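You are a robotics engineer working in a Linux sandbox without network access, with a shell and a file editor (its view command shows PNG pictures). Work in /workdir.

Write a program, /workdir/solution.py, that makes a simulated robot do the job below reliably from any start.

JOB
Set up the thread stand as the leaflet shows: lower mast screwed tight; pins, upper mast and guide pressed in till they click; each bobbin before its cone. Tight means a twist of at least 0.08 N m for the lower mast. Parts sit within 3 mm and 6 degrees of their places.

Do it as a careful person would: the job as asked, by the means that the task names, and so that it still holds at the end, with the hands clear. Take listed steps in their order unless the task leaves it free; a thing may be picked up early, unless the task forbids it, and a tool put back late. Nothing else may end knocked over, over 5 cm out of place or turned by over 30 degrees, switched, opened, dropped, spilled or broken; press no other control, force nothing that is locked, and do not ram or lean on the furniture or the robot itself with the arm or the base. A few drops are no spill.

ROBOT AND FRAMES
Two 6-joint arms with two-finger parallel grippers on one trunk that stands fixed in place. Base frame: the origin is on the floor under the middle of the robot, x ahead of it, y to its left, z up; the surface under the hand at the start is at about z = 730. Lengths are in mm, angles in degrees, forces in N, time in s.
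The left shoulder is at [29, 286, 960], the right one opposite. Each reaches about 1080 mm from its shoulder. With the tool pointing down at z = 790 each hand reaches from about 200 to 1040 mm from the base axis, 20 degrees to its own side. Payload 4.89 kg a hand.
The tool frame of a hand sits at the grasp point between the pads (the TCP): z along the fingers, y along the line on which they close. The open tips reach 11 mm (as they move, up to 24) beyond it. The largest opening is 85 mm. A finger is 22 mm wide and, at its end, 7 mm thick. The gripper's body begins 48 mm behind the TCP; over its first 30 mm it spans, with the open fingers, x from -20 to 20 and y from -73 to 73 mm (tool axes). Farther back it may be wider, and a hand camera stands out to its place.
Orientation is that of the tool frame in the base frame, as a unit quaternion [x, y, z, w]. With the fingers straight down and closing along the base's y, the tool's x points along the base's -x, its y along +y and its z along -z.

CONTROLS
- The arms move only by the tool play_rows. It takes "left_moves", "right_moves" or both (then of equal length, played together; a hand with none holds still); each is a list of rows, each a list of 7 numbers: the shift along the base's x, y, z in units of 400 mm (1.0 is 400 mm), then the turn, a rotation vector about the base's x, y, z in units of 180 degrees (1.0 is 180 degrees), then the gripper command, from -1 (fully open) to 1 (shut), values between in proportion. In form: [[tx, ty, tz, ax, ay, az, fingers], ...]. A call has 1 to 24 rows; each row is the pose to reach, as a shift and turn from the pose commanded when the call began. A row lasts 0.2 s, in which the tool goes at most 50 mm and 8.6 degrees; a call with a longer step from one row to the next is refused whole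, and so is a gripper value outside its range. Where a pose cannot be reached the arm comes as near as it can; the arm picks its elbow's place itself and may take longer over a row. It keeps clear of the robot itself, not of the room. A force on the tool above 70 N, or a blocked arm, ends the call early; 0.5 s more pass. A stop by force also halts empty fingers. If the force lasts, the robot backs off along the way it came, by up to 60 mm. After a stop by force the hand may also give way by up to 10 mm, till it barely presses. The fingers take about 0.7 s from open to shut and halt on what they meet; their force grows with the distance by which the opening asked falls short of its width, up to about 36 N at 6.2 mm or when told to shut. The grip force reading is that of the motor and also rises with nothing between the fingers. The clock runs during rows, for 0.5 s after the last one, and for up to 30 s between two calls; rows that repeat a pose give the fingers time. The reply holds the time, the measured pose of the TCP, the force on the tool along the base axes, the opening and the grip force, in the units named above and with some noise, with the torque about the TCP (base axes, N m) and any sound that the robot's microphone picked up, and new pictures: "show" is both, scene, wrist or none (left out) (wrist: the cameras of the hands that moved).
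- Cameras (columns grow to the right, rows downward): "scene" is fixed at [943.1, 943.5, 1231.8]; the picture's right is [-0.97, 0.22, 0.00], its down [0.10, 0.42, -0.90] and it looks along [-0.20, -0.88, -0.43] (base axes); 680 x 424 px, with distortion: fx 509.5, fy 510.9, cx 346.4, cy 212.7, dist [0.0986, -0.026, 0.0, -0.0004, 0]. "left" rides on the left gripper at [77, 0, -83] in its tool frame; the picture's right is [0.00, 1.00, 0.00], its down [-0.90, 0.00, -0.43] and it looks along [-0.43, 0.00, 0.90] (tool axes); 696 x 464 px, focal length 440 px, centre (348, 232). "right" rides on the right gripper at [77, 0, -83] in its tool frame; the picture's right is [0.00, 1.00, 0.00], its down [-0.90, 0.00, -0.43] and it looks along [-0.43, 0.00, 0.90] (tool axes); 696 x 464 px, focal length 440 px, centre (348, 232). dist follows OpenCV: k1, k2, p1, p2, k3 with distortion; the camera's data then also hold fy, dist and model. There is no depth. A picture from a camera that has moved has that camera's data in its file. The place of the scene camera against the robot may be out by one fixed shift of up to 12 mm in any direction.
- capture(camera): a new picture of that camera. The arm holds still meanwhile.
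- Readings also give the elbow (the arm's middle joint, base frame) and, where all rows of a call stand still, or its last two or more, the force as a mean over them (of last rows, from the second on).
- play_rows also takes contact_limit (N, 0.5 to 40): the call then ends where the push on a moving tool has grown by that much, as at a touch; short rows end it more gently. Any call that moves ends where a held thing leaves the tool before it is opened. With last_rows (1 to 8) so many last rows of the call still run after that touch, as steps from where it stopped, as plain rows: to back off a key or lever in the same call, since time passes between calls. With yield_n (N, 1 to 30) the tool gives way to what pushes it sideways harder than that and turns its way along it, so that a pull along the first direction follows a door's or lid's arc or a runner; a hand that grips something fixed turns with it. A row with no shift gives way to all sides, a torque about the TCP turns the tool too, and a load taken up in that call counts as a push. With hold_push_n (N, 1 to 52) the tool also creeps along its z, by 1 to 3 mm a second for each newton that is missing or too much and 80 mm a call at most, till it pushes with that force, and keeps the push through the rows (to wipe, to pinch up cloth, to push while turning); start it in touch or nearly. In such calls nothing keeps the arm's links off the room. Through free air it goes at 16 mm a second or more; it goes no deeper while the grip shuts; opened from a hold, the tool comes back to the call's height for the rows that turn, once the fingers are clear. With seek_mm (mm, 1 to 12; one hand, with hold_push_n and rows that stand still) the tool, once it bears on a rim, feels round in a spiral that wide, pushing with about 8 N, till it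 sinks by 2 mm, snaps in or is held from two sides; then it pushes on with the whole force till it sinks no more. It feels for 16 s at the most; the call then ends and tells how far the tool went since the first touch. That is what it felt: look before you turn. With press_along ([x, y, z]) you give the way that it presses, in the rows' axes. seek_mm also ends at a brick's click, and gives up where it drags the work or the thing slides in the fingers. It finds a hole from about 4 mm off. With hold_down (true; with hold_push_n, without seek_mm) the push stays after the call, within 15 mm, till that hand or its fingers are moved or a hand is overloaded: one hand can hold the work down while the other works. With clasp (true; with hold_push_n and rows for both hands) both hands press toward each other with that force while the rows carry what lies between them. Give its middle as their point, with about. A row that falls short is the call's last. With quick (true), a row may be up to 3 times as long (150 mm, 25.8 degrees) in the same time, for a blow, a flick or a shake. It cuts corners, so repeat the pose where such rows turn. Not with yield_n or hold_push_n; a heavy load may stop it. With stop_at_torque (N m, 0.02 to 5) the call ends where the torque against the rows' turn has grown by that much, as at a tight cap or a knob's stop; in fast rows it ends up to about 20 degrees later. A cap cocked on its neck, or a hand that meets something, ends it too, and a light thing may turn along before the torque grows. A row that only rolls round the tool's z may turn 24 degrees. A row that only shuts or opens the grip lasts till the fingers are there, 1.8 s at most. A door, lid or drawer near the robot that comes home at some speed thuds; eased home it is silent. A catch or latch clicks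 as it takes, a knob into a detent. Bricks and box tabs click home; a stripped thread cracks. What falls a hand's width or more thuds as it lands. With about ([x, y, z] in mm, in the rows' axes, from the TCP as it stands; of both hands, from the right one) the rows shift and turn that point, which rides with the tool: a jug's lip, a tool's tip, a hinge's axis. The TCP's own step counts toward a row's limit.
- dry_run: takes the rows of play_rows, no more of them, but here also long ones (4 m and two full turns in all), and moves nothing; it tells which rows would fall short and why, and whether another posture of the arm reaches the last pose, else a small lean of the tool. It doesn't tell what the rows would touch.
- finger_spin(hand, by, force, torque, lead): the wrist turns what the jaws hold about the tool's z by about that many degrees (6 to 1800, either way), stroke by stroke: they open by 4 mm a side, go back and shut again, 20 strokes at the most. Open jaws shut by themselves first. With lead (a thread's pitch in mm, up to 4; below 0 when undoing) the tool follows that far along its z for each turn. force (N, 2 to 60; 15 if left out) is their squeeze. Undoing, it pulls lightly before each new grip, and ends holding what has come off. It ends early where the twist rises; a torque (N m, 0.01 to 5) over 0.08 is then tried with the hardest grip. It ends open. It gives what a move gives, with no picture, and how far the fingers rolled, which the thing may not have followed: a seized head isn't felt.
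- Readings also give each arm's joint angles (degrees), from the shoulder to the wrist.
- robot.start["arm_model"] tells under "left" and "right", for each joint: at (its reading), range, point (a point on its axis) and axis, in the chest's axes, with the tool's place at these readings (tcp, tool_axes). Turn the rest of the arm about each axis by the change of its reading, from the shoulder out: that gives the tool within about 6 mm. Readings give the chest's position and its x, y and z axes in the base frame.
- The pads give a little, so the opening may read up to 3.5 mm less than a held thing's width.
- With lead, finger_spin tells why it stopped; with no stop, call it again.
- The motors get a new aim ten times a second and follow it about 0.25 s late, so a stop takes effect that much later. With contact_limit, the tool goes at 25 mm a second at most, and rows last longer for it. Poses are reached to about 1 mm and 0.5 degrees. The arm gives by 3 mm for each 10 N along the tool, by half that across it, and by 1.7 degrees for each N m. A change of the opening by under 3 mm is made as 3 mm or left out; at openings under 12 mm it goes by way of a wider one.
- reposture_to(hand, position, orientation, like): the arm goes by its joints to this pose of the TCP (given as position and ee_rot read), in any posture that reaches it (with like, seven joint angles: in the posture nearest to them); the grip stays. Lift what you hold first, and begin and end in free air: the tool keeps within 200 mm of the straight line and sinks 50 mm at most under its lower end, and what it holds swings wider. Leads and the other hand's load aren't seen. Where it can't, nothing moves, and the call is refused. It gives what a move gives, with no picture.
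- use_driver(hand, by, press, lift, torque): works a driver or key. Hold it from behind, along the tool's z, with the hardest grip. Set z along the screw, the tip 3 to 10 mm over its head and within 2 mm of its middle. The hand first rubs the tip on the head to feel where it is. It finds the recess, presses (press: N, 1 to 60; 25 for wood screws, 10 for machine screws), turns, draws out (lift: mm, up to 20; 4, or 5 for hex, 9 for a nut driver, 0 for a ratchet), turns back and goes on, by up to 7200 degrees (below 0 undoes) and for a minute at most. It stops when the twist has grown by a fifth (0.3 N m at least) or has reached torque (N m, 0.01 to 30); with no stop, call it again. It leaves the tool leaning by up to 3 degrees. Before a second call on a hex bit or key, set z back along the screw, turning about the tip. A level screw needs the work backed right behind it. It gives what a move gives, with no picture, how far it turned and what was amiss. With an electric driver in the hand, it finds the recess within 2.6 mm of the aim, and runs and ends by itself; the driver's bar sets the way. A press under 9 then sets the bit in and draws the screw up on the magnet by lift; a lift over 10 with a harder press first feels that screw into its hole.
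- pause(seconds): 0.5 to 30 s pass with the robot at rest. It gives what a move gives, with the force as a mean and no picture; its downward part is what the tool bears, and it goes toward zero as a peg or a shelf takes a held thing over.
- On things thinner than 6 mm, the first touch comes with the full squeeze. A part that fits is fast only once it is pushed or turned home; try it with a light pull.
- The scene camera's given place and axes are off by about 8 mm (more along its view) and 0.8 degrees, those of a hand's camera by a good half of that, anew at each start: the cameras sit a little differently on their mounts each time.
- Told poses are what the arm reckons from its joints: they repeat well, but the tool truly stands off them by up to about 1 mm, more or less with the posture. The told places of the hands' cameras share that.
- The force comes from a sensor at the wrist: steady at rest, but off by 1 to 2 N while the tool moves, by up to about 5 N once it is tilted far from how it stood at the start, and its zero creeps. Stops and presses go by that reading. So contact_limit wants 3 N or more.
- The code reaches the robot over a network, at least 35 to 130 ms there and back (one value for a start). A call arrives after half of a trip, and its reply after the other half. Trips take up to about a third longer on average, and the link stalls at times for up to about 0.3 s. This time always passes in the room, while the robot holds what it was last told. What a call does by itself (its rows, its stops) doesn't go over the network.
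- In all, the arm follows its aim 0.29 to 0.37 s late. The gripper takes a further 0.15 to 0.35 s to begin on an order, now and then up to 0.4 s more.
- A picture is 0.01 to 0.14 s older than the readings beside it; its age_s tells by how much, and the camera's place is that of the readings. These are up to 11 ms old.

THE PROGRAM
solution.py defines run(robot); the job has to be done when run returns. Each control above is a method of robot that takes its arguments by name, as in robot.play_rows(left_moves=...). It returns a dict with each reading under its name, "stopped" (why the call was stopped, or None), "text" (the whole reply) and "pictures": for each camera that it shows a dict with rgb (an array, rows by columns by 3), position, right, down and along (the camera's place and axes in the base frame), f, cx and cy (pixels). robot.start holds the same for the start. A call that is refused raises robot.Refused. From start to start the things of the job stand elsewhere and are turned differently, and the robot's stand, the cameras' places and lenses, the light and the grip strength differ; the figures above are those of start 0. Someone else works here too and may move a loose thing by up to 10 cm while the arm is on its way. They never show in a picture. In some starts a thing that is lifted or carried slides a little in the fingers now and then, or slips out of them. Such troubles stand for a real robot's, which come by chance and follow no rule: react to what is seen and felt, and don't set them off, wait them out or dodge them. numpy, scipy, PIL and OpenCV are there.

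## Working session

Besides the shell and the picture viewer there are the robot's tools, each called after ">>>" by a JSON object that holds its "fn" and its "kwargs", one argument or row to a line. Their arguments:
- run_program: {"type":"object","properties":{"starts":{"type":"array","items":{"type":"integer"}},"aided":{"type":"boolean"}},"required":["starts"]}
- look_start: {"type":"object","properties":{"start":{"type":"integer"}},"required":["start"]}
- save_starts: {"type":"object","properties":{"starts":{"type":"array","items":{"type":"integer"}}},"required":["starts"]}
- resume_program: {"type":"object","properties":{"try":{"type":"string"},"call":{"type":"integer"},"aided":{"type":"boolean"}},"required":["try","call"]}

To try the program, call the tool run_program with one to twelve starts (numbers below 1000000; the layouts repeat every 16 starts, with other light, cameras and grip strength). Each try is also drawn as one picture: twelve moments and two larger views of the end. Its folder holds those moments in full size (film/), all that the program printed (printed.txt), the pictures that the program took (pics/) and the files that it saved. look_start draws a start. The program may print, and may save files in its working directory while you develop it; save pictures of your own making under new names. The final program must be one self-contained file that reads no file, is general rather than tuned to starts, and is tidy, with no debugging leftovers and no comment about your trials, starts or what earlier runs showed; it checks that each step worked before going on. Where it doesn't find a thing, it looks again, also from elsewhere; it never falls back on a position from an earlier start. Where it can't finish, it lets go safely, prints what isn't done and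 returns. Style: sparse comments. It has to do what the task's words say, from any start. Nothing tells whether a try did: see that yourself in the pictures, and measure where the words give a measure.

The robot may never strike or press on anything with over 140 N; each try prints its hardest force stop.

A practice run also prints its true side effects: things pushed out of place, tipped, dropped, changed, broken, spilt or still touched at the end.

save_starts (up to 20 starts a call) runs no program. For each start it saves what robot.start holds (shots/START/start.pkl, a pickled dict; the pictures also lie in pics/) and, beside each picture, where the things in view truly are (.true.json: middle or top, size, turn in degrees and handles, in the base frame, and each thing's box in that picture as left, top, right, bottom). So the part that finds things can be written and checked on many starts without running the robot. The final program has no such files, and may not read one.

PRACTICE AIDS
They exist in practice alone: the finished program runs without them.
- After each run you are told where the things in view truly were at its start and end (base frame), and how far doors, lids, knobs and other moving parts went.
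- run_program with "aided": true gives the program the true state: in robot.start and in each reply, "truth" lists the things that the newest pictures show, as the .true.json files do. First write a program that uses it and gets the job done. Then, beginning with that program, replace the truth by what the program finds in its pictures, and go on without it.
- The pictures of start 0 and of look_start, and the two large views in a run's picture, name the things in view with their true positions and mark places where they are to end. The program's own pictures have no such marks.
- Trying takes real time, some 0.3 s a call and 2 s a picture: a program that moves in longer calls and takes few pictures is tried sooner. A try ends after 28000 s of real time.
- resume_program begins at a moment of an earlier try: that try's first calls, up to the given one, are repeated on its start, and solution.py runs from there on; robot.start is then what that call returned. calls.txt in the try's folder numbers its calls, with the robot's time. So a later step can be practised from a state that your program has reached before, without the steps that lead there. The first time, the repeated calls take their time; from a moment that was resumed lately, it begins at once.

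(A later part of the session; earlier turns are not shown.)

```bash
cd /workdir; cat src/50_vision.py
```

```text
# ---------------------------------------------------------------- seeing

class View:
    def __init__(self, picture, hand):
        self.picture, self.hand, self.opening = picture, hand, hand.opening
        axes = Rotation.from_matrix(np.c_[picture["right"], picture["down"], picture["along"]]).as_matrix()
        self.told = pose(picture["position"], axes)
        self.tool = self.told @ inv(CAMERA)
        self.lens = np.array([[picture["f"], 0, picture["cx"]], [0, picture["f"], picture["cy"]], [0, 0, 1]])
        self.maps = {}

    @property
    def camera(self):
        return self.told @ self.hand.mount

    def project(self, points):
        camera = self.camera
        q = (points - camera[:3, 3]) @ camera[:3, :3]
        return np.clip(q[..., :2] / np.maximum(q[..., 2:], 1), -1.5, 1.5) * self.lens[0, 0] + self.lens[:2, 2]

    def map(self, name):
        if name not in self.maps:
            self.maps[name] = self.unhidden(name == "around load") if name in ("open", "around load") else self.filtered(name)
        return self.maps[name]

    def read(self, name, pixels):
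        flat = np.float32(pixels).reshape(-1, pixels.shape[-2], 2)
        values = cv2.remap(self.map(name), flat, None, cv2.INTER_LINEAR)
        return values.reshape(pixels.shape[:-1] + values.shape[2:])

    def sees(self, points):
        return self.read("open", self.project(points)) > 0.9

    def colour(self, points):
        r, g, b = np.log(self.read("tone", self.project(points)) ** 2 + 2).T
        return np.median([g, r - g, b - g], 1)

    def unhidden(self, holding):
        """1 where the fingers don't hide the scene."""
        mask = np.zeros(self.picture["rgb"].shape[:2], np.float32)
        mask[4:-4, 4:-4] = 1
        y, z = self.opening / 2, fingertip(self.opening)
        back = 6 if holding else -12
        for block in (grid([back, 12], [y - 0.5, y + 14], [z + 1, z - 50]),
                      grid([back, 14], [y + 6, y + 36], [z - 38, z - 60]),
                      np.r_[grid([back * 1.7, 20], [y + 14], [z - 34]), grid([back * 1.7, 20], [y / 2 + 4], [-60])]):
            for side in (-1, 1):
                corners = self.project(apply(self.tool, block * [1, side, 1]))
                cv2.fillConvexPoly(mask, cv2.convexHull(np.int32(corners)), 0)
        return mask

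    def filtered(self, name):
        rgb = cv2.GaussianBlur(np.float32(self.picture["rgb"]), (0, 0), 0.7)
        if name == "tone":
            return np.sqrt(rgb + 4)
        if name == "gilt":
            return cv2.morphologyEx((rgb[..., 0] + rgb[..., 1]) / 2 - rgb[..., 2], cv2.MORPH_TOPHAT, np.ones((11, 11))) / 40
        r, _, b = cv2.split(np.log(rgb + 6))
        lit = np.clip((b - np.median(b) + 0.3) / 0.5, 0, 1)
        warm, cool = np.percentile((b - r)[lit > 0.5], (25, 96))
        return lit * np.clip((b - r - warm) / max(cool - warm, 0.3), 0, 1)


def match_edges(view, shape, T, reach, held, screens):
    """Looks across each edge of the shape at pose T for the picture's edge (for the gilding: its line).
    Returns the points, the pixels a millimetre's move of each would make, the misses in pixels and the strengths."""
    camera = view.camera
    points, ways = shape.outline(apply(inv(T), camera[:3, 3]))
    points, ways = apply(T, points), ways @ T[:3, :3].T
    pixels = view.project(points)
    keep = (view.read("around load" if held else "open", pixels) > 0.9) & in_sight(points, camera[:3, 3], screens)
    points, ways, pixels = points[keep], ways[keep], pixels[keep]
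    if not len(points):
        return points, points, np.zeros(0), np.zeros(0)
    along = unit(view.project(points + 0.1 * ways) - pixels)
    across = along[:, ::-1] * [1, -1]
    offsets = np.arange(-reach - 1, reach + 1.1, 0.5)
    probes = pixels[:, None] + offsets[:, None] * across[:, None]
    if shape is BASE_GILDING:
        signal = sum(view.read("gilt", probes + d * along[:, None]) for d in (-1, 0, 1)) / 3
        signal = (signal[:, :-2] + signal[:, 1:-1] + signal[:, 2:]) / 3
    elif shape is MAT_EDGES:
        blue = view.read("blue", probes)
        signal = 8 * abs(blue[:, 2:] - blue[:, :-2])
    else:
        tone = sum(view.read("tone", probes + d * along[:, None]) for d in (-1, 0, 1)) / 3
        signal = norm(tone[:, 2:] - tone[:, :-2], axis=2) / 0.6
    before, middle, after, offsets = signal[:, :-2], signal[:, 1:-1], signal[:, 2:], offsets[2:-2]
    peaks = np.where((middle >= before) & (middle > after), middle / (middle + 1), 0)
    pick = np.arange(len(points)), np.argmax(peaks * np.exp(-0.5 * (offsets / reach) ** 2), 1)
    bow = np.maximum(2 * middle[pick] - before[pick] - after[pick], 1e-6)
    miss = offsets[pick[1]] + np.clip(0.25 * (after[pick] - before[pick]) / bow, -0.25, 0.25)
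    pull = np.stack([np.sum((view.project(points + 0.1 * d) - pixels) * across, 1) for d in (X, Y, Z)], 1) / 0.1
    return points, pull, miss, np.minimum(2 * peaks[pick], 1)


def fit(shape, T, views, leeway, reaches=(5, 4, 3, 2, 2), screens=(), pivot=0, held=False, hand=None):
    """Draws the shape from pose T onto the views' edges. leeway: how far it may be off along and about x, y, z (of the
    tool if held, else of the base frame), turning at the height pivot. With a hand, its camera's mount is fitted too.
    Returns the pose and the share of its edges that the pictures bear out."""
    frame = views[0].tool[:3, :3] if held else np.eye(3)
    spread = np.r_[leeway[:3], np.radians(leeway[3:])]
    prior = np.zeros((12, 12))
    prior[:6, :6] = np.kron(np.eye(2), frame.T) / spread[:, None]
    prior[6:, 6:] = np.diag(np.repeat([1 / 5, 1 / 0.01] if hand else [1e4, 1e4], 3))
    start = now = T @ shift(z=pivot)
    for reach in reaches:
        rows, misses, strengths = [], [], []
        for view in views:
            points, pull, miss, strength = match_edges(view, shape, now @ shift(z=-pivot), reach, held, screens)
            axes, eye = view.camera[:3, :3], view.camera[:3, 3]
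            rows.append(np.c_[pull, np.cross(points - now[:3, 3], pull), -pull @ axes, -np.cross(points - eye, pull) @ axes])
            misses.append(miss)
            strengths.append(strength)
        if sum(map(len, rows)) < 12:
            return T, 0
        rows, misses, strengths = np.vstack(rows), np.concatenate(misses), np.concatenate(strengths)
        back = prior @ np.r_[twist_between(now, start), twist_between(hand.mount, np.eye(4)) if hand else np.zeros(6)]
        step = np.zeros(12)
        for slack in (reach, reach / 2, reach / 4, reach / 4):
            weights = strengths / (1 + ((misses - rows @ step) / slack) ** 2) / 2
            step = np.linalg.solve(rows.T * weights @ rows + prior.T @ prior, rows.T * weights @ misses + prior.T @ back)
        now = twisted(now, step[:6])
        if hand:
            hand.mount = hand.mount @ twisted(np.eye(4), step[6:])
    return now @ shift(z=-pivot), np.mean(strengths * np.exp(-0.5 * (misses - rows @ step) ** 2))


def best_of(fits):
    return max(fits, key=lambda found: found[1])


class Plan:
    """The views drawn onto level planes over a frame, in square cells; rows run along its y.
    Edges that the earlier plan has too count for less."""
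    PAD = 80

    def __init__(self, views, frame, half, cell, earlier=None):
        self.views, self.frame, self.half, self.cell, self.earlier = views, frame, np.array(half), cell, earlier
        self.size = tuple(int(2 * h / cell) + 1 for h in half)
        self.slices = {}

    def place(self, spot):
        return self.frame @ shift(*np.array(spot) * self.cell - self.half)

    def draw(self, view, name, height=0):
        warp = view.lens @ (inv(view.camera) @ self.place((0, 0)) @ shift(z=height))[:3, [0, 1, 3]] * [self.cell, self.cell, 1]
        return cv2.warpPerspective(view.map(name), warp, self.size, flags=cv2.INTER_LINEAR | cv2.WARP_INVERSE_MAP)

    def match(self, name, level, pattern, reach, yaws):
        """Slides and turns pattern(x, y) over the mean of a map, less level. Returns the best pose."""
        seen = [self.draw(view, "open") for view in self.views]
        plan = sum(s * (np.minimum(self.draw(v, name), 1) - level) for s, v in zip(seen, self.views)) / np.maximum(sum(seen), 1)
        x, y = np.meshgrid(*[np.arange(-(reach // self.cell), reach // self.cell + 1) * self.cell] * 2)
        found = []
        for yaw in yaws:
            c, s = turn(Z, yaw)[:2, 0]
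            match = cv2.filter2D(plan, -1, np.float32(pattern(c * x + s * y, c * y - s * x)), borderType=cv2.BORDER_CONSTANT)
            found.append((match.max(), cv2.minMaxLoc(match)[3], yaw))
        _, spot, yaw = max(found)
        return self.place(spot) @ turn(Z, yaw)

    def edges(self, height):
        """The edges on which the views agree at this height, as vectors of twice the gradient's angle."""
        if height not in self.slices:
            total, count = 0, 0.5
            for view in self.views:
                seen, tone = cv2.erode(self.draw(view, "open", height), None), self.draw(view, "tone", height)
                gx, gy = cv2.Sobel(tone, -1, 1, 0, scale=1 / 8), cv2.Sobel(tone, -1, 0, 1, scale=1 / 8)
                a, b = (gx * gx - gy * gy) @ np.ones(3, np.float32), (gx * gy) @ np.full(3, 2, np.float32)
                total, count = total + np.array([a, b]) * (seen / (cv2.magnitude(a, b) + 0.2)), count + seen
            self.slices[height] = now = np.pad(total / count, ((0, 0), (self.PAD,) * 2, (self.PAD,) * 2))
            if self.earlier:
                now *= 1 - 0.7 * np.clip(np.sum(now * self.earlier.edges(height), 0) / (np.sum(now * now, 0) + 1e-4), 0, 1)
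        return self.slices[height]

    def points(self):
        return apply(self.frame, grid(*(np.arange(n) * self.cell - h for n, h in zip(self.size, self.half)), [0]))

    def candidates(self, shape, rests, allowed, count):
        """The poses, each one of the rests slid over the plan, at which the shape's outline from above fits best."""
        best, which = np.zeros(self.size[::-1], np.float32), np.zeros(self.size[::-1], int)
        for k, rest in enumerate(rests):
            score = np.zeros_like(best)
            points, ways = shape.outline(apply(inv(rest), 3000 * Z))
            points, ways = apply(rest, points), ways @ rest[:3, :3].T
            level = abs(ways[:, 2]) < 0.75
            for (x, y, z), way in zip(points[level], ways[level]):
                i, j = self.PAD + round(y / self.cell), self.PAD + round(x / self.cell)
                a, b = self.edges(4 * round(z / 4))[:, i:i + self.size[1], j:j + self.size[0]]
                twice = 2 * np.arctan2(way[1], way[0])
                cv2.scaleAdd(a, -np.cos(twice) / level.sum(), score, score)
                cv2.scaleAdd(b, -np.sin(twice) / level.sum(), score, score)
            which[score > best], best = k, np.maximum(score, best)
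        best *= allowed.reshape(self.size).T
        peaks = np.argwhere((best == cv2.dilate(best, np.ones((11, 11)))) & (best > 0.08))
        peaks = peaks[np.argsort(-best[tuple(peaks.T)])][:count]
        return [self.place((j, i)) @ rests[which[i, j]] for i, j in peaks]


def facing_robot(T):
    """T or T turned half round, whichever has its y point away from the robot."""
    return T if T[:2, 1] @ T[:2, 3] > 0 else T @ turn(Z, 180)


def find_mat(views):
    def pattern(x, y):
        beyond = np.maximum(abs(x) - 422, abs(y) - 157)
        inside, around = beyond < 0, (beyond > 0) & (beyond < 40)
        return inside / inside.sum() - around / around.sum()

    plan = Plan(views, shift(630, 0, TABLE_Z + MAT_HEIGHT), (560, 1100), 10)
    return facing_robot(plan.match("blue", 0.3, pattern, 540, range(0, 180, 2)))


def find_base(view, mat):
    def pattern(x, y):
        off = np.min([abs(np.maximum(abs(x) - 117.5, abs(y) - 67.5))] + [abs(np.hypot(x - u, y) - 8.25) for u in ROW], 0)
        line, halo = np.exp(-(off / 2.5) ** 2), np.exp(-(off / 9) ** 2)
        return line / line.sum() - halo / halo.sum()

    base = Plan([view], mat @ shift(z=BASE_HEIGHT), (330, 250), 2).match("gilt", 0, pattern, 150, range(-90, 90, 2))
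    return fit(BASE_GILDING, base, [view], (10, 10, 10, 1, 1, 3), (8, 6, 4, 3, 2))


def resting(shape, tilt, yaw_step, ground):
    """Poses of a shape with this tilt that touch the height ground, its middle over the origin."""
    T = turn(X, tilt) @ shift(*-shape.middle)
    lowest = min(apply(T @ p.place, np.c_[0 * p.radii, side * p.radii, p.heights])[:, 2].min() for p in shape.pieces for side in (-1, 1))
    return [turn(Z, yaw) @ moved(T, (ground - lowest) * Z) for yaw in range(0, 360, yaw_step)]


def best_views(kind, T, views, screens=(), share=0.55):
    """The nearest six of the views that show at least this share of a part."""
    body = apply(T, kind.shape.balls[:, :3])
    showing = [view for view in views if view.sees(body).mean() > share
               and np.mean(view.sees(body) & in_sight(body, view.camera[:3, 3], screens)) > share]
    return sorted(showing, key=lambda view: norm(view.camera[:3, 3] - T[:3, 3]))[:6]


def colour_match(kind, T, views, bare):
    """How well the colour at T, against that of the nearest bare points of the mat, suits this kind: 1 if none suits better."""
    bare = bare[np.argsort(norm(bare - T[:3, 3], axis=1))]
    body, colours = apply(T, kind.shape.balls[:, :3]), []
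    for view in views:
        own, around = (view.colour(np.vstack([points[view.sees(points)][:300], T[:3, 3]])) for points in (body, bare))
        colours.append(own - around)
    known = [kind.colour] + [other.colour for other, _ in STEPS]
    misfit = np.sum(((np.median(colours, 0) - known) / [0.8, 0.4, 0.5]) ** 2, 1)
    return np.exp(0.25 * (misfit.min() - misfit[0]))
```

```bash
cd /workdir; cat src/60_job.py
```

```text
# ---------------------------------------------------------------- knowing the table

SURVEY = ((-360, -70), (-360, 130), (-120, 100), (120, 100), (360, 130), (360, -70), (120, -90), (-120, -90))


def beyond(frame, half, points):
    """How far the points lie outside the rectangle with these half sizes."""
    return np.max(abs(apply(inv(frame), points)[:, :2]) - half, 1)


class Bench:
    """What stands where, and the looking that keeps this up to date."""

    def __init__(self, robot):
        self.robot = robot
        self.hands = [Hand(robot, side) for side in SHOULDERS]
        self.hand = self.mat = self.stand = self.first_plan = None
        self.parts = [Part(kind) for kind, _ in STEPS]
        self.racks = []
        self.misses, self.bumps = [], []    # where a part was looked for in vain, and tool poses that met something

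    def missing(self):
        held = [hand.load.part for hand in self.hands if hand.load]
        return [part for part in self.parts if part.pose is None and part not in held]

    def things(self, but=None):
        things = [(part.kind.shape, part.pose) for part in self.parts if part.pose is not None and part is not but]
        if self.stand is not None:
            things += [(STUD, self.stand @ shift(0, STUD_Y))] + [(PEG, self.stand @ shift(x, PEG_Y)) for x in ROW]
        return things + self.racks

    def screens(self, but=None):
        """What may hide something from the camera."""
        load = self.hand.load
        return self.things(but) + [(LEAFLET, self.mat @ LEAFLET_PLACE)] + ([(load.part.kind.shape, self.hand.load_pose())] if load else [])

    def ground(self):
        """The table, the mat and the stand's base."""
        solids = [box(-2000, 2000, -2000, 2000, -100, -MAT_HEIGHT, self.mat), box(-430, 430, -165, 165, -20, 0, self.mat)]
        return solids + ([] if self.stand is None else [box(-123, 123, -73, 73, -BASE_HEIGHT, 0, self.stand)])

    def obstacles(self, hand, but=None):
        other = self.hands[hand is self.hands[0]]
        return furniture(self.mat) + solids_of(self.things(but)) + other.solids(other.pose if hand is self.hand else self.parking(other))

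    def travel(self, goal):
        """An empty hand crosses above everything; a load goes as low as is free, unless a part is unaccounted for."""
        hand = self.hand
        lowest = self.mat[2, 3] + 170
        if norm(goal[:3, 3] - hand.pose[:3, 3]) < 60:
            lowest = 0
        elif hand.load:
            lowest = self.mat[2, 3] + 110 + hand.load.hold if self.missing() else 0
        hand.follow(route(hand, goal, self.ground() + self.obstacles(hand), lowest))

    def look(self, point, distance, **wishes):
        """A view of point from about this distance, in a list that is empty if the hand can't get one."""
        solids = self.obstacles(self.hand) + [box(-2000, 2000, -2000, 2000, -20, 120, self.mat)]
        for goal in viewpoints(self.hand, point, distance, solids, **wishes)[:4]:
            try:
                self.travel(goal)
                return [self.hand.snap()]
            except Lost:
                continue
        return []

    def survey(self, spots, distance=390, tilt=-28):
        return [view for x, y in spots for view in self.look(apply(self.mat, [x, y, 0]), distance, tilt=tilt)]

    def parking(self, hand):
        """The hand drawn in and swung outwards until it is well away from the mat."""
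        side = 1 if hand.side == "left" else -1
        for swing in range(-15, 121, 15):
            goal = shift(*SHOULDERS[hand.side]) @ turn(Z, side * swing) @ shift(400, 0, 170) @ FINGERS_DOWN
            x, y, _ = apply(inv(self.mat), goal[:3, 3])
            if np.hypot(max(abs(x) - 450, 0), max(abs(y - 50) - 230, 0)) > 330:
                break
        return goal

    def park(self, hand):
        self.hand = hand
        if norm(self.parking(hand)[:3, 3] - hand.pose[:3, 3]) > 20:
            self.travel(self.parking(hand))

    def use(self, hand):
        if hand is not self.hand:
            self.park(self.hands[hand is self.hands[0]])
            self.hand = hand
        if self.stand is not None and not hand.calibrated:
            self.calibrate(self.survey(((-130, 50), (130, 50), (0, -100))))

    def move_stand(self, stand):
        for part in self.parts:
            if part.seated:
                part.pose = stand @ inv(self.stand) @ part.pose
        self.stand = stand

    def check_stand(self, view):
        """Refines the stand's pose by a view. False if the view doesn't show it there."""
        stand, support = fit(BASE_GILDING, self.stand, [view], (1.5, 1.5, 0.3, 0.02, 0.02, 0.3), (8, 6, 4, 3, 2), self.screens())
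        print("  stand %.2f" % support, (stand[:3, 3] - self.stand[:3, 3]).round(1), end="")  #D
        if support > 0.6:
            self.move_stand(stand)
        return support > 0.6

    def find_stand(self):
        """Looks at the stand from high above and, if it has been moved, finds it anew."""
        known = self.stand
        for x in (0, -90, 90):
            for view in self.look(apply(known, [x, 0, 0]), 450, tilt=-28):
                if self.check_stand(view):
                    return
                stand, _ = find_base(view, self.mat)
                yaw = wrap(2 * (heading(stand[:3, 0]) - heading(known[:3, 0]))) / 2
                self.move_stand(pose([*stand[:2, 3], known[2, 3]], (turn(Z, yaw) @ known)[:3, :3]))
                if self.check_stand(view):
                    return
                self.move_stand(known)
        raise Lost("the stand is not where it was")

    def calibrate(self, views):
        """Finds how the camera truly sits on the hand, from views of the base's gilding from all round."""
        middle = self.stand[:3, 3]
        outward = heading(middle - SHOULDERS[self.hand.side])
        for yaw, tilt, distance in ((140, 15, 280), (70, -15, 300), (0, 30, 300), (-70, -15, 300), (-140, 15, 280)):
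            views += self.look(middle, distance, yaw=outward + yaw, tilt=tilt)
        leeway = (0.5, 0.5, 0.3, 0.02, 0.02, 0.1) if any(hand.calibrated for hand in self.hands) else (10, 10, 5, 0.05, 0.05, 2)
        stand, support = fit(BASE_GILDING, self.stand, views, leeway, (12, 10, 8, 6, 4, 3, 2, 2), self.things(), hand=self.hand)
        print("calib", self.hand.side, len(views), round(support, 2), stand[:3, 3].round(1), round(heading(stand[:3, 0]), 2))  #D
        if support < 0.5:
            self.hand.mount = np.eye(4)
            raise Lost(f"the {self.hand.side} camera doesn't see the base well")
        self.move_stand(stand)
        self.hand.calibrated = True

    def get_bearings(self):
        """Finds the mat and the base, looking farther afield if need be, and then the parts."""
        views = [View(self.robot.start["pictures"][hand.side], hand) for hand in self.hands]
        self.mat, self.stand = find_mat(views), None
        for afield in ([], [(600, 600), (650, 100)], [(650, -100), (600, -600)], [(350, 800), (850, 300)]):
            spots = [np.array([x, y, TABLE_Z]) for x, y in afield]
            middle = np.mean(spots, 0) if spots else self.mat[:3, 3]
            self.use(min(self.hands, key=lambda hand: norm(SHOULDERS[hand.side] - middle)))
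            views += [view for spot in spots for view in self.look(spot, 520)]
            self.mat = find_mat(views)
            above = self.survey([(0, 0)], 500)
            views += above
            self.mat = find_mat(views)
            stand, support = find_base(above[0], self.mat) if above else (None, 0)
            if support > 0.55:
                break
        else:
            raise Lost("the base is nowhere in sight")
        self.stand = facing_robot(stand)
        views = above + self.survey(SURVEY)
        self.calibrate(views)
        self.mat[2, 3] = self.stand[2, 3] - BASE_HEIGHT
        self.mat = fit(MAT_EDGES, self.mat, views, (15, 15, 0.01, 0.01, 0.01, 3), (24, 16, 12, 8, 5, 3))[0]
        print("mat", (inv(self.stand) @ self.mat)[:3, 3].round(1))  #D
        self.spot(views)
        if self.missing():
            self.search()

    def level(self, kind, T):
        """T set to stand or lie flat on the table, mat or base if it nearly does so, else None."""
        middle = apply(T, kind.shape.middle)
        for tilt in (0, kind.lying):
            if abs(angle(T[:3, 2], Z) - tilt) < (3 if kind.shape.size > 40 else 9):
                for top in self.mat[2, 3] + np.array([-MAT_HEIGHT, 0, BASE_HEIGHT]):
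                    rest = turn(Z, heading(np.cross(Z, T[:3, 2]) if tilt and kind is not GUIDE else T[:3, 0])) @ resting(kind.shape, tilt, 360, top)[0]
                    if abs(apply(rest, kind.shape.middle)[2] - middle[2]) < 2.5:
                        return moved(rest, middle * [1, 1, 0])

    def refit(self, part, T, views, reaches=(5, 4, 3, 2, 2)):
        """A loose part's pose near T by these views, and how well they bear it out."""
        kind, screens = part.kind, self.screens(part)
        flat = self.level(kind, T)
        if flat is None:
            return fit(kind.shape, T, views, (3, 3, 3, 5, 5, 5), reaches, screens, kind.shape.middle[2])
        screens = [(shape, S) for shape, S in screens if shape is not kind.rack or norm(S[:3, 3] - T[:3, 3]) > 10]
        shape = kind.stored if T[2, 2] > 0.9 else kind.shape
        return fit(shape, flat, views, (3, 3, 0.3, 0.1, 0.1, 3), reaches, screens, kind.shape.middle[2])

    def guesses(self, plan, kind, fallen):
        """Likely poses of a part: standing or leaning over an edge and, if asked, fallen."""
        points = plan.points()
        off_mat, off_base = beyond(self.mat, (430, 165), points), beyond(self.stand, (123, 73), points)
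        x, y, _ = apply(inv(self.mat), points).T
        free = (abs(x) > 215) | (y < 172)
        for part in self.parts:
            if part.pose is not None and not part.seated:
                free &= norm((points - apply(part.pose, part.kind.shape.middle))[:, :2], axis=1) > 10
        shape, fine = kind.shape, 3 if kind is GUIDE else 360
        grounds = [(0, (off_mat < 6) & (off_base > -6), off_base), (-MAT_HEIGHT, off_mat > -12, off_mat), (BASE_HEIGHT, off_base < 6, None)]
        for ground, region, off_step in grounds[:3 if fallen else 1 if kind is GUIDE else 2]:
            tries = [(kind.stored, resting(shape, 0, fine, ground), region)]
            if shape.size < 35 and off_step is not None and (fallen or ground):
                leaning = resting(shape, 18, 90, ground) + resting(shape, 33, 90, ground)
                tries.append((shape, leaning, region & (off_step < 20)))
            if fallen:
                tries.append((shape, resting(shape, kind.lying, int(np.clip(240 / shape.size, 3, 12)), ground), region))
            for outline, rests, allowed in tries:
                yield from plan.candidates(outline, rests, allowed & free, 12 if kind.rack else 6)

    def sightings(self, plan, kind, fallen):
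        """The poses at which the plan's views show this kind's shape, each with its support and those views."""
        for T in self.guesses(plan, kind, fallen):
            screens = self.screens()
            near = best_views(kind, T, plan.views, screens)
            shape = kind.stored if T[2, 2] > 0.9 else kind.shape
            flat = fit(shape, T, near, (4, 4, 0.3, 0.1, 0.1, 4), (5, 4, 3, 2), screens) if T[2, 2] > 0.99 else (T, 0)
            T, support = fit(shape, T, near, (4, 4, 3, 6, 6, 4), (5, 4, 3, 2), screens, kind.shape.middle[2])
            if flat[1] > support - 0.04:
                T, support = flat
            if support > 0.55 and T[2, 2] < 0.7 and kind.width < 22:
                # The mat's rim and label can pass for a small lying part, but they did so from the outset.
                before = fit(kind.shape, T, best_views(kind, T, self.first_plan.views), np.ones(6), (3, 2))[1]
                support *= np.interp(support - before, (0.1, 0.35), (0.72, 1.12))
            support *= 0.9 ** self.missed(kind, T)
            if support > 0.55:
                yield T, support, near

    def has_room(self, kind, T):
        """Could a part be at T, given the ground and the things already found?"""
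        balls = kind.shape.balls_at(T)[:, None]
        others = [(part.kind.shape, part.pose) for part in self.parts if part.pose is not None] + ([] if kind.rack else self.racks)
        gaps = clearance(balls, solids_of(others))
        return gaps.min() > -2.5 and np.median(gaps) > 3 and clearance(balls, self.ground()).min() > -4.5

    def spot(self, views, least=0.66):
        """Finds missing parts in the views, by outline and colour; the best-seen get first claim on a place."""
        bare = apply(self.mat, grid(np.arange(-410, 411, 12), np.arange(-145, 146, 12), [0]))
        bare = bare[beyond(self.stand, (123, 73), bare) > 10]
        for fallen in (False, True):
            plan = Plan(views, self.mat @ shift(0, 45), (500, 270), 2, self.first_plan if fallen else None)
            self.first_plan = self.first_plan or plan
            found, seen = [], {}
            for kind in dict.fromkeys(part.kind for part in self.missing()):
                if kind.shape not in seen:
                    seen[kind.shape] = list(self.sightings(plan, kind, fallen))
                found += [(support * colour_match(kind, T, near, bare), kind, T, near) for T, support, near in seen[kind.shape]]
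            for score, kind, T, near in sorted(found, key=lambda f: -f[0]):
                part = next((part for part in self.missing() if part.kind is kind), None)
                if part and score > (least if fallen else 0.76) and self.has_room(kind, T):
                    part.pose = self.refit(part, T, near)[0]
                    self.hand.reply["time_s"] < 70 and score > 0.72 or print("  spot", kind.name, round(score, 2), apply(inv(self.mat), apply(part.pose, kind.shape.middle)).round(), round(angle(part.pose[:3, 2], Z)))  #D
                    if kind.rack and T[2, 2] > 0.9 and all(norm(T[:2, 3] - R[:2, 3]) > 10 for _, R in self.racks):
                        self.racks.append((kind.rack, aligned(part.pose, Z)))

    def review(self, views, but=None):
        """Checks the loose parts against the views; one that is not where it was becomes missing."""
        for part in self.parts:
            if part.pose is None or part.seated or part is but:
                continue
            if near := best_views(part.kind, part.pose, views, self.screens(part), 0.7):
                T, support = self.refit(part, part.pose, near, (6, 4, 3, 2, 2))
                if support < 0.51:
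                    print("  GONE", part.kind.name, round(support, 2), apply(inv(self.mat), part.pose[:3, 3]).round())  #D
                    self.miss(part)
                elif len(near) > 1:
                    part.pose = T

    def glance(self, but=None):
        """A view from where the hand is, which also shows whether any other part has been moved."""
        view = self.hand.snap()
        self.review([view], but)
        return view

    def miss(self, part):
        """Notes that the part was not found where it was thought to be."""
        self.misses.append(apply(part.pose, part.kind.shape.middle))
        part.pose = None

    def missed(self, kind, T):
        """How often a part has been looked for in vain at T."""
        return sum(norm(apply(T, kind.shape.middle) - miss) < 15 for miss in self.misses)

    def search(self, point=None):
        """Looks for what is missing: round point if one is given, then all over the mat, then aslant."""
        rounds = [(SURVEY, 390, -28, 0.66), (SURVEY, 330, 15, 0.56)]
        if point is not None:
            middle = apply(inv(self.mat), point)[:2]
            rounds.insert(0, (middle + [(-90, -50), (90, -50), (0, 90)], 330, -28, 0.7))
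        views = []
        for spots, distance, tilt, least in rounds:
            views += self.survey(spots, distance, tilt)
            self.review(views)
            self.spot(views, least)
            if not self.missing():
                break
```

```bash
cd /workdir; cat src/70_job.py | head -240
```

```text
# ---------------------------------------------------------------- handling a part

# Where to try for a hole, in a widening spiral; the camera is less sure along the tool's x than across it.
PROBES = [0.55 * np.sqrt(k) * turn(Z, 137.5 * k)[:3, 0] * [1.5, 1, 0] for k in range(16)]


@dataclass
class Rest:
    pose: np.ndarray
    release: np.ndarray     # where the part is let go; a squat one that leans there tips upright
    travel: float = 0
    cost: float = 0


class Handler(Bench):
    """Takes parts up and puts them down."""

    def stance(self, hand, part, place, grasps, rise):
        """The cost of each grasp on the part at place; it is higher where the camera's view is blocked."""
        solids, ground = self.obstacles(hand, part), self.ground()
        if beyond(self.stand, (123, 73), [place[:3, 3]]) > 0:
            solids += ground[2:]
        if part.kind is GUIDE:
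            # The closing fingertips must pass above its arm.
            ground.append(box(-30, 30, -30, 30, 0, 3.5, place))
        cost = stance(hand, part.kind, place, grasps, rise, ground, solids)
        body = part.kind.shape.balls_at(place)[::3, :3]
        screens = [(shape, T) for shape, T in self.things(part) if 5 < norm(T[:2, 3] - place[:2, 3]) < 200]
        for i in np.flatnonzero(np.isfinite(cost)):
            tool = place @ grasps[i]
            cost[i] += 2.5 * np.mean(~in_sight(body, (tool @ shift(z=-STAND_OFF) @ CAMERA)[:3, 3], screens))
            cost[i] += 4 * sum(norm(twist_between(tool, bump) * np.repeat([1, 35], 3)) < 16 for bump in self.bumps)
        return cost

    def plan(self, parts, place, travel):
        """The cost of taking one of the parts to place (inf: there is no way), and the best part, hand and grasp for it."""
        best, choice = np.inf, None
        for hand in sorted(self.hands, key=lambda hand: hand is not self.hand):
            for cost, grasps in grips(parts[0].kind):
                cost += 0 if hand is self.hand else 3
                if cost >= best:
                    break
                put = None
                for part in parts:
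                    take = self.stance(hand, part, part.pose, grasps, 25)
                    if cost + take.min() < best:
                        put = self.stance(hand, part, place, grasps, travel) if put is None else put
                        total = cost + take + (put if part.kind is GUIDE else put.min())
                        if total.min() < best:
                            best, choice = total.min(), (part, hand, grasps[total.argmin()])
        return best, choice

    def grip(self, part, grasp):
        """Takes a last look at the part from close by, then closes the fingers on it."""
        hand, kind = self.hand, part.kind
        hand.fingers = min(hand.fingers, kind.width + SPARE)
        self.travel(part.pose @ grasp @ shift(z=-STAND_OFF))
        hand.set_fingers(kind.width + SPARE)
        view = self.glance(part)
        for nudges in ([0], [-6, 0, 6]):
            T, support = best_of(self.refit(part, moved(part.pose, by), [view], (10, 8, 6, 4, 3, 2)) for by in grid(nudges, nudges, [0]))
            if support > 0.7:
                break
        print(" close %.2f" % support, (T[:3, 3] - part.pose[:3, 3]).round(1), round(angle(T[:3, 2], part.pose[:3, 2]), 1), end="")  #D
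        if support < (0.44 if self.missed(kind, T) else 0.54):
            self.miss(part)
            raise Lost("it is not where it was")
        part.pose = T if kind is GUIDE else pose(T[:3, 3], aligned(part.pose, T[:3, 2])[:3, :3])
        goal = part.pose @ grasp
        hand.move(goal @ shift(z=-STAND_OFF + 15))
        hand.feel(goal[:3, 3] - hand.pose[:3, 3], 6, 5)
        if norm(goal[:3, 3] - hand.pose[:3, 3]) > 2.5:
            self.bumps.append(goal)
            hand.back_off()
            raise Lost("the fingers met something on their way to it")
        if kind.rack and part.pose[2, 2] < 0.5:
            # A lying rod is held well only if the fingertips reach right down to the ground.
            hand.feel(9 * goal[:3, 2], 4, 1.5)
            hand.relax()
        hand.set_fingers(0)
        print(" grip %.1f/%.1f %.0fN" % (hand.opening, kind.width, hand.reply[hand.side + "_gripper_force"]))  #D
        if not -4.5 < hand.opening - kind.width < 4:
            self.bumps.append(goal)
            self.miss(part)
            hand.back_off()
            raise Lost("the fingers didn't close on it")

    def take(self, part, hand, grasp):
        print("plan", part.kind.name, hand.side, "cost 0 tilt %.0f" % np.degrees(np.arcsin(-grasp[2, 0])), "tip %.1f" % (grasp @ [0, 0, fingertip(part.kind.width), 1])[2], end="")  #D
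        self.use(hand)
        self.grip(part, grasp)
        hand.load = load = Load(part, inv(hand.pose) @ part.pose, hand.opening)
        # Closing, the pads have drawn the part's axis into the plane midway between them.
        middle = load.inside @ shift(z=load.hold)
        load.inside = moved(aligned(middle, middle[:3, 2] * [1, 0, 1]), -middle[1, 3] * Y) @ shift(z=-load.hold)
        up = part.pose[:3, 2] if part.kind.rack and part.pose[2, 2] > 0.9 else Z
        part.pose = None
        if hand.feel(30 * up, 9, 5):
            self.let_go()
            raise Lost("it is stuck")
        self.glance()

    def check_load(self, view):
        """Measures how the part lies in the fingers. Between the pads it may sink, roll and, less likely, swivel."""
        load = self.hand.load
        kind, screens = load.part.kind, self.things()
        middle, down = apply(load.inside, load.hold * Z), unit(-view.tool[2, :3] * [1, 0, 1])

        def fitted(inside, leeway, reaches):
            T, support = fit(kind.shape, view.tool @ inside, [view], (leeway, 0.5, leeway, 0.4, leeway, 0.4), reaches, screens, load.hold, True)
            inside = inv(view.tool) @ T
            aside = np.cross(apply(inside, load.hold * Z) - middle, down)[1]
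            return inside, support - 0.015 * (angle(inside[:3, 2], load.inside[:3, 2]) + abs(aside))

        inside, support = fitted(load.inside, 0.6, (4, 3, 2, 2))
        null = support  #D
        if support < 0.8:
            sinks, rolls = (range(0, 7, 3), range(-15, 16, 3)) if kind is GUIDE else (range(-3, 22, 3), [0])
            slides = [shift(*middle + sunk * down) @ turn(Y, swivel) @ shift(*-middle) @ load.inside @ turn(Z, roll)
                      for sunk, swivel, roll in grid(sinks, (-10, -5, -2, 0, 2, 5, 10), rolls)]
            slid = fitted(best_of(fitted(slide, 2, (8, 6, 4, 2)) for slide in slides)[0], 1.5, (4, 3, 2, 2))
            if slid[1] > support + 0.1:
                inside, support = slid
        d = twist_between(load.inside @ shift(z=kind.hold), inside @ shift(z=kind.hold)); print(" hand %.2f %.2f" % (null, support), d[:3].round(1), np.degrees(d[4]).round(1), "SLID" * int(null != support), end="")  #D
        if support > 0.35:
            load.inside = inside

    def tool_at(self, place, travel):
        """The best pose of the tool for putting its load at place, or None."""
        hand, load = self.hand, self.hand.load
        grasps = (SPINS[:1] if load.part.kind is GUIDE else SPINS) @ inv(load.inside)
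        cost = self.stance(hand, load.part, place, grasps, travel)
        cost += abs(posture(hand.side, place @ grasps)[1] - posture(hand.side, hand.pose[None])[1]) / 200
        return place @ grasps[cost.argmin()] if np.isfinite(cost.min()) else None

    def sighting(self, tool, entry):
        """A free pose near tool from which the load doesn't hide the point entry."""
        hand, load = self.hand, self.hand.load
        shifts = grid(*[(-150, -100, -60, -40, -20, 0, 20, 40, 60, 100, 150)] * 2, (0, 25, 50))
        poses = np.array([moved(tool, s) for s in shifts[np.argsort(norm(shifts, axis=1))]])
        gaps = clearance(hand.balls(poses, load=load.balls()), self.ground() + self.obstacles(hand))
        ring = entry + 7 * SPINS[::3, :3, 0]
        for T in poses[(gaps > min(gaps[0] - 0.5, 10)) & (posture(hand.side, poses)[0] < 0.95)]:
            x, y, z = apply(inv(T @ CAMERA), ring).T
            things = [(load.part.kind.shape, T @ load.inside)] + [t for t in self.things() if norm(t[1][:2, 3] - entry[:2]) > 5]
            if np.all((abs(x / z) < 0.6) & (y / z > -0.45) & (y / z < 0.1) & in_sight(ring, (T @ CAMERA)[:3, 3], things)):
                return T
        return tool

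    def carry(self, place, travel):
        """Brings the load close above place and measures it there. Returns the view."""
        hand = self.hand
        for _ in range(3):
            tool = self.tool_at(place, travel)
            if tool is None:
                raise Lost("it can't be put there with this grip")
            self.travel(self.sighting(moved(tool, (travel + 10) * Z), place[:3, 3] + travel * Z))
            view = self.glance()
            self.check_load(view)
            if angle(hand.load_pose()[:3, 2], place[:3, 2]) < 3:
                break
        return view

    def thread(self, entry, axes):
        """Sets the load, turned to these axes, on the point entry; if it bears on a rim, lifts it and tries close by."""
        hand = self.hand
        for k, probe in enumerate(PROBES):
            spot = entry + apply(turn(Z, heading(hand.pose[:3, 1]) - 90), probe)
            (hand.move if k else self.travel)(pose(spot + 6 * Z, axes) @ inv(hand.load.inside))
            hand.feel(-14 * Z, 6, 2, first=(spot - hand.load_pose()[:3, 3]) * [1, 1, 0])
            print("  sunk %.1f" % (entry[2] - hand.load_pose()[2, 3]), (hand.load_pose()[:2, 3] - entry[:2]).round(1), end="")  #D
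            if entry[2] - hand.load_pose()[2, 3] > 3.6:
                return
        raise Lost("it doesn't go in")

    def lower(self, place, travel, lean=np.zeros(3), short=0):
        """Slides the load down to place, drawing a leaning post upright. Returns how far above place it stopped."""
        hand = self.hand

        def left():
            return hand.load_pose()[2, 3] - place[2, 3]

        axes = (place if hand.load.part.kind is GUIDE else aligned(hand.load_pose(), place[:3, 2]))[:3, :3]
        if travel:
            self.thread(place[:3, 3] + travel * Z + lean, axes)
        else:
            self.travel(pose(place[:3, 3] + 6 * Z, axes) @ inv(hand.load.inside))
        if norm(lean) > 1.2:
            hand.feel(-lean, 6)
        if left() > 20:
            hand.feel((8 - left()) * Z, 10, 5)
        if short or not hand.load.part.kind.click:
            hand.push_down(max(left() - short, 0) + 1, 4)
        print("  left %.1f" % left(), hand.reply[hand.side + "_ft_force"], end="")  #D
        return left()

    def square(self, place):
        """Turns the load about its axis until it points the way place does."""
        hand = self.hand
        self.check_load(hand.snap())
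        T = hand.load_pose()
        off = wrap(heading(place[:3, 0]) - heading(T[:3, 0]))
        print("  square %.1f" % off, end="")  #D
        if abs(off) > 1:
            hand.move(T @ turn(Z, off) @ inv(T) @ hand.aim)

    def let_go(self):
        self.hand.load.part.pose = self.hand.load_pose()
        self.hand.back_off()

    def rests(self, kind, near):
        """Free places to put a part down for a while: upright ones first, lying ones last."""
        solids = furniture(self.mat) + solids_of(self.things()) + self.ground()[2:]
        spots = apply(self.mat, grid(range(-360, 361, 60), range(-110, 111, 55), [0]))
        spots = spots[np.argsort(norm(spots - near, axis=1))]
        spots = spots[clearance(np.c_[spots, 0 * spots[:, 0] + 30][:, None], solids) > 25]
        stands = [moved(aligned(self.mat, Z), spot - self.mat[:3, 3]) for spot in spots[::2][:6]]
        if kind.rack:
            taken = [part.pose[:3, 3] for part in self.parts if part.pose is not None]
            stands = [T for shape, T in self.racks if shape is kind.rack and norm(np.reshape(taken, (-1, 3)) - T[:3, 3], axis=1).min(initial=99) > 10]
        for T in stands:
            for spin in SPINS[::6 if kind is GUIDE else 24]:
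                yield Rest(T @ spin, T @ spin, kind.rack.top if kind.rack else 0)
        rim = kind.shape.pieces[0].radii[0]
        for T in stands if kind.shape.size < 35 else []:
            for spin in SPINS[::6]:
                yield Rest(T, T @ spin @ shift(y=-rim) @ turn(X, 40) @ shift(y=rim), cost=5)
        for spot in spots[::3][:3]:
            for T in resting(kind.shape, kind.lying, 90, 0):
                T = moved(T, spot)
                if clearance(kind.shape.balls_at(T)[None], solids)[0] > 15:
                    yield Rest(T, T, cost=10)

    def put_down(self, rest):
        part = self.hand.load.part
        self.carry(rest.release, rest.travel)
        self.lower(rest.release, rest.travel, short=0.1)
        self.let_go()
        part.pose = rest.pose @ inv(rest.release) @ part.pose
```

```bash
cd /workdir; cat src/70_job.py | tail -n +241; cat dev/drop.py dev/rec.py
```

```text
    def get_rid(self):
        """Puts the load down at the first free place that this grip allows."""
        for rest in self.rests(self.hand.load.part.kind, self.hand.pose[:3, 3]):
            if self.tool_at(rest.release, rest.travel) is not None:
                return self.put_down(rest)
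        raise Lost("there is nowhere to put it down")

    def relays(self, parts, place):
        """Rests by way of which one of the parts can get to place, each with its cost and how to take the part there."""
        kind = parts[0].kind
        for rest in self.rests(kind, (parts[0].pose[:3, 3] + place[:3, 3]) / 2):
            cost, choice = self.plan(parts, rest.release, rest.travel)
            if choice and np.isfinite(onward := self.plan([Part(kind, rest.pose)], place, kind.travel)[0]):
                yield cost + rest.cost + onward, choice, rest

    def fetch(self, parts, place):
        """Takes up one of the parts so that it can go to place, if need be by way of a rest and a new grip."""
        _, choice = self.plan(parts, place, parts[0].kind.travel)
        if not choice and (relays := list(islice(self.relays(parts, place), 3))):
            _, choice, rest = min(relays, key=lambda relay: relay[0])
            self.take(*choice)
            self.put_down(rest)
            _, choice = self.plan(parts, place, parts[0].kind.travel)
        if not choice:
            raise Lost("there is no way to take it")
        self.take(*choice)


# ---------------------------------------------------------------- the job

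TIGHT = 0.16    # N m
TRIES = 9


class Job(Handler):
    @property
    def done(self):
        return sum(part.seated for part in self.parts)

    def loose(self, kind):
        return [part for part in self.parts if part.kind is kind and part.pose is not None and not part.seated]

    def locate(self, part, place, views):
        """Where the views show a part near place, given the play of pins and masts, and how well they bear it out."""
        pivot = part.kind.shape.top - 120
        screens = self.screens(part)
        leans, turns = np.arange(-2, 3) * 1.2, (-3, 0, 3) if part.kind is GUIDE else (0,)
        starts = [place @ shift(z=pivot) @ turn(X, a) @ turn(Y, b) @ turn(Z, c) @ shift(z=-pivot) for a, b, c in grid(leans, leans, turns)]
        return best_of(fit(part.kind.shape, T, views, (0.3, 0.3, 0.3, 1, 1, 1), (6, 4, 3, 2), screens, pivot) for T in starts)

    def shows(self, part, place, views):
        """Do the views show the part at place?"""
        T, support = self.locate(part, place, views)
        print(" seat %.2f" % support, (apply(inv(place) @ T, part.kind.shape.top * Z) - part.kind.shape.top * Z).round(1), end="")  #D
        return support > 0.58 and norm(apply(T, part.kind.shape.middle) - apply(place, part.kind.shape.middle)) < 3

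    def lean(self, place, view):
        """How far the top of the pin or mast that stands at place is off its axis."""
        posts = [part for part in self.parts if part.seated and part.kind.click and norm(part.pose[:2, 3] - place[:2, 3]) < 5]
        for post in sorted(posts, key=lambda part: -part.pose[2, 3])[:1]:
            T, support = self.locate(post, post.pose, [view])
            top = post.kind.shape.top * Z
            print("  lean %.2f" % support, (apply(T, top) - apply(post.pose, top)).round(1), end="")  #D
            if support > 0.6:
                return (apply(T, top) - apply(post.pose, top)) * [1, 1, 0]
        return np.zeros(3)

    def insert(self, seat):
        """Puts the load in its seat and lets go. True if it is home."""
        hand, kind = self.hand, self.hand.load.part.kind
        view = self.carry(self.stand @ seat, kind.travel)
        if not self.check_stand(view):
            self.find_stand()
            view = self.carry(self.stand @ seat, kind.travel)
        place = self.stand @ seat
        hand.clicked = False
        left = self.lower(place, kind.travel, self.lean(place, view), kind.thread)
        if kind.click and not hand.clicked:
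            if kind is GUIDE:
                self.square(place)
            hand.push_down(left, kind.click)
            left = hand.load_pose()[2, 3] - place[2, 3]
            print("  push left %.1f" % left, hand.clicked, hand.reply[hand.side + "_ft_force"], end="")  #D
        if left > kind.thread + 4 and not hand.clicked:
            raise Lost(f"it sticks {left:.0f} mm above its seat")
        self.let_go()
        return hand.clicked or not (kind.click or kind.thread)

    def from_above(self, part, height, opening):
        """The best pose of the tool in the part's frame with the fingers straight down and their tips at this height."""
        tools = SPINS @ shift(z=height) @ FINGERS_DOWN @ shift(z=-fingertip(opening))
        strain, roll, *_ = posture(self.hand.side, part.pose @ tools)
        gap = clearance(self.hand.balls(part.pose @ tools, opening + SPARE), self.obstacles(self.hand, part))
        return tools[np.argmin(abs(roll) / 100 + strain + np.maximum(15 - gap, 0))]

    def tighten(self, part):
        """Grips the lower mast from straight above and screws it down. True once the twist is there."""
        hand = self.hand
        self.grip(part, self.from_above(part, part.kind.hold - part.kind.depth, part.kind.width))
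        hand.play(paced(line(hand.aim, hand.aim @ turn(Z, 120)), 10), hold_push_n=5)
        for _ in range(3):
            reply = hand.note(self.robot.finger_spin(hand=hand.side, by=1800, force=20, torque=TIGHT, lead=1.25))
            print("  spin", reply["fingers rolled"], reply["stopped"], hand.pose[:3, 3].round(1))  #D
            if reply["stopped"]:
                break
        hand.set_fingers(part.kind.width + SPARE)
        hand.back_off()
        return "torque" in (reply["stopped"] or "")

    def press(self, part):
        """Presses on the part's top with a shut finger's tip. True once it clicks."""
        hand = self.hand
        tool = part.pose @ self.from_above(part, part.kind.shape.top + 12, 0) @ shift(y=3)
        hand.set_fingers(0)
        self.travel(tool)
        hand.clicked = False
        for force in (28, 38):
            if not hand.clicked:
                hand.push_down(hand.pose[2, 3] - tool[2, 3] + 12, force)
                print("  PRESS", force, hand.clicked, hand.reply[hand.side + "_ft_force"], (hand.pose[2, 3] - tool[2, 3]).round(1), end="")  #D
        hand.back_off()
        return hand.clicked

    def do_step(self, kind, seat):
        """One try at a step, going on from wherever the last one ended."""
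        part = next((part for part in self.loose(kind) if norm(part.pose[:3, 3] - (self.stand @ seat)[:3, 3]) < 5), None)
        home = not (kind.click or kind.thread)
        if part is None:
            if not (self.hand.load or self.loose(kind)):
                raise Lost("it is nowhere in sight")
            if not self.hand.load:
                in_the_way = [part for part in self.loose(kind) if beyond(self.stand, (123, 73), [part.pose[:3, 3]]) < 0]
                self.fetch(in_the_way or self.loose(kind), self.stand @ seat)
            part = self.hand.load.part
            home = self.insert(seat)
        part.pose = place = self.stand @ seat
        if not home:
            part.pose = moved(place, kind.thread * Z)
            home = self.tighten(part) if kind.thread else self.press(part)
            part.pose = place
        if not (self.shows(part, place, [self.glance(part)]) or self.shows(part, place, self.look_at(kind, place))):
            part.pose = None
            raise Lost("it is not seen in its seat")
        if not home:
            raise Lost("it isn't tight" if kind.thread else "it hasn't clicked")
        part.seated = True
        print("  OK t %.0f" % self.hand.reply["time_s"])  #D

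    def look_at(self, kind, place):
        front = heading(self.stand[:3, 1])
        return [view for yaw in (-50, 50) for view in self.look(apply(place, kind.shape.middle), 260, yaw=front + yaw, tilt=10)]

    def recover(self, kind, seat, regrip):
        """Lifts the load clear after a mishap or, with an empty hand, looks for whatever is not where it was."""
        hand, place = self.hand, self.stand @ seat
        point = hand.pose[:3, 3] * [1, 1, 0] + self.mat[2, 3] * Z
        at_seat = norm(point[:2] - place[:2, 3]) < 40
        hand.relax()
        if hand.load:
            hand.feel(max(place[2, 3] + kind.travel + 10 - hand.load_pose()[2, 3] if at_seat else 0, 10) * Z, 12, 5)
            if regrip:
                self.get_rid()
            return
        hand.set_fingers(max(hand.opening, kind.width + SPARE))
        for part in self.missing():
            if part.kind is kind and at_seat and self.shows(part, place, self.look_at(kind, place)):
                part.pose = place
                return
        self.search(point)

    def assemble(self):
        """Takes the steps in their order, each only once the one before it has worked."""
        for kind, seat in STEPS[self.done:]:
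            for attempt in range(TRIES):
                try:
                    if attempt:
                        self.recover(kind, shift(*seat), regrip=attempt % 3 == 0)
                    elif self.missing():
                        self.search(self.misses[-1] if self.misses else None)
                    self.do_step(kind, shift(*seat))
                    break
                except Lost as trouble:
                    print(f"{kind.name}: {trouble}")
            else:
                raise Lost(f"the {kind.name} could not be fitted")

    def withdraw(self):
        """Puts down whatever is held and takes the hand away."""
        if self.hand.load:
            self.hand.relax()
            self.hand.feel(20 * Z, 12, 5)
            self.get_rid()
        self.park(self.hand)


def retried(action, tries):
    for _ in range(tries - 1):
        try:
            return action()
        except Lost as trouble:
            print(f"Trying again: {trouble}")
    return action()


def run(robot):
    job = Job(robot)
    try:
        retried(job.get_bearings, 2)
        job.assemble()
    except Lost as trouble:
        print(f"Stopped: {trouble}. Not done:", ", ".join(kind.name for kind, _ in STEPS[job.done:]))
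    try:
        retried(job.withdraw, 3)
    except Lost as trouble:
        print(f"The hand could not be withdrawn: {trouble}")

# ---- dev tail: drops some parts on purpose, to practise the recovery
_ins=Job.insert
_DR={}
TRIES=6
def _ins2(j,seat):
    hand=j.hand
    if not _DR:
        rng=np.random.default_rng(int(j.robot.start['pictures']['left']['rgb'].sum())); _DR['rng']=rng
        _DR['steps']={int(rng.choice(s)) for s in DROPS}; print('DROPS',_DR['steps'])
    if j.done in _DR['steps']:
        _DR['steps'].discard(j.done); rng=_DR['rng']; load=hand.load
        for _ in range(400):
            spot=apply(j.mat,[rng.uniform(-300,300),rng.uniform(-100,80),0])
            if clearance(np.array([[[*spot+20*Z,20]]]),solids_of(j.things())+j.ground()[2:])[0]<25: continue
            T=turn(Z,rng.uniform(0,360))@turn(X,rng.uniform(*LEAN))@turn(Z,rng.uniform(0,360))
            T=moved(T,spot+rng.uniform(40,90)*Z-apply(T,load.part.kind.shape.middle))@inv(load.inside)
            if posture(hand.side,T[None])[0][0]<.8 and clearance(hand.balls(T[None],60,load.balls()),j.ground()+j.obstacles(hand))[0]>12:
                try: j.travel(T)
                except Lost: continue
                print(' DROP',load.part.kind.name,apply(inv(j.mat),spot).round())
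                hand.set_fingers(load.width+16); hand.play([hand.aim]*2)
                raise Lost('dropped on purpose')
    return _ins(j,seat)
Job.insert=_ins2
_asm=Job.assemble
def _asm2(j):
    while j.done<18:
        try: _asm(j)
        except Lost as e:
            print('SKIP',e)
            if j.hand.load: j.get_rid()
            kind=STEPS[j.done][0]; p=min((p for p in j.parts if p.kind is kind and not p.seated),key=lambda p:p.pose is not None)
            p.seated=True
            if p.pose is None: p.pose=j.mat@shift(0,0,-300)
Job.assemble=_asm2
DROPS=[(6,),(12,),(13,14,15)]
LEAN=(70,100)


# ---- dev tail: records calls
import pickle as _pk, time as _time
np.set_printoptions(suppress=True)
class _Rec:
    def __init__(s,r): s._r=r; s.start=r.start; s.Refused=r.Refused; s.log=[]
    def __getattr__(s,n):
        f=getattr(s._r,n)
        def g(**k):
            out=f(**k); s.log.append((n,k,out))
            for l in out.get('text','').splitlines():
                if l.startswith('heard') and 'snap' not in l: print('  !!',len(s.log),l)
            st=out.get('stopped')
            if st and 'as much as was asked' not in st and 'bears again' not in st and n!='finger_spin': print('  !!',len(s.log),st[:200])
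            return out
        return g
_run=run
_snap=Hand.snap
_VIEWS=[]
def _snap2(self):
    before=self.pose; v=_snap(self); j=_JOB[0]
    _VIEWS.append(dict(call=len(self.robot.log),side=self.side,picture=v.picture,opening=v.opening,aim=before,stand=j.stand,
        parts=[(p.pose,p.seated) for p in j.parts],racks=[([STUD,PIN_CUP,MAST_CUP].index(s),T) for s,T in j.racks],load=self.load and (j.parts.index(self.load.part),self.load.inside,self.load.width)))
    if j.hand.calibrated: print(' [v%d c%d]'%(len(_VIEWS)-1,len(self.robot.log)),end='')
    return v
Hand.snap=_snap2
_JOB=[]
_init=Job.__init__
def _init2(self,r): _JOB.append(self); _init(self,r)
Job.__init__=_init2
_STATES=[]
_FIRST=[]
_do=Job.do_step
def _do2(j,kind,seat):
    if not _STATES or sum(s for _,s in _STATES[-1]["parts"])<j.done:
        _STATES.append(dict(call=len(j.robot.log),side=j.hand.side,stand=j.stand,parts=[(p.pose,p.seated) for p in j.parts],racks=[([STUD,PIN_CUP,MAST_CUP].index(s),T) for s,T in j.racks],mat=j.mat,
            mounts={h.side:h.mount for h in j.hands},cal={h.side:h.calibrated for h in j.hands},fingers={h.side:h.fingers for h in j.hands}))
    return _do(j,kind,seat)
Job.do_step=_do2
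def run(robot):
    r=_Rec(robot); t=_time.time()
    try: _run(r)
    finally:
        j=_JOB[0]
        log=[(n,k,{a:b for a,b in o.items() if a!='pictures'}) for n,k,o in r.log]
        _pk.dump(dict(first=_FIRST,states=_STATES,views=_VIEWS,log=log,start=robot.start,mounts={h.side:h.mount for h in j.hands},mat=j.mat,stand=j.stand),open('rec.pkl','wb'))
        print('real %.0f s, cpu %.0f s'%(_time.time()-t,_time.process_time()))
```

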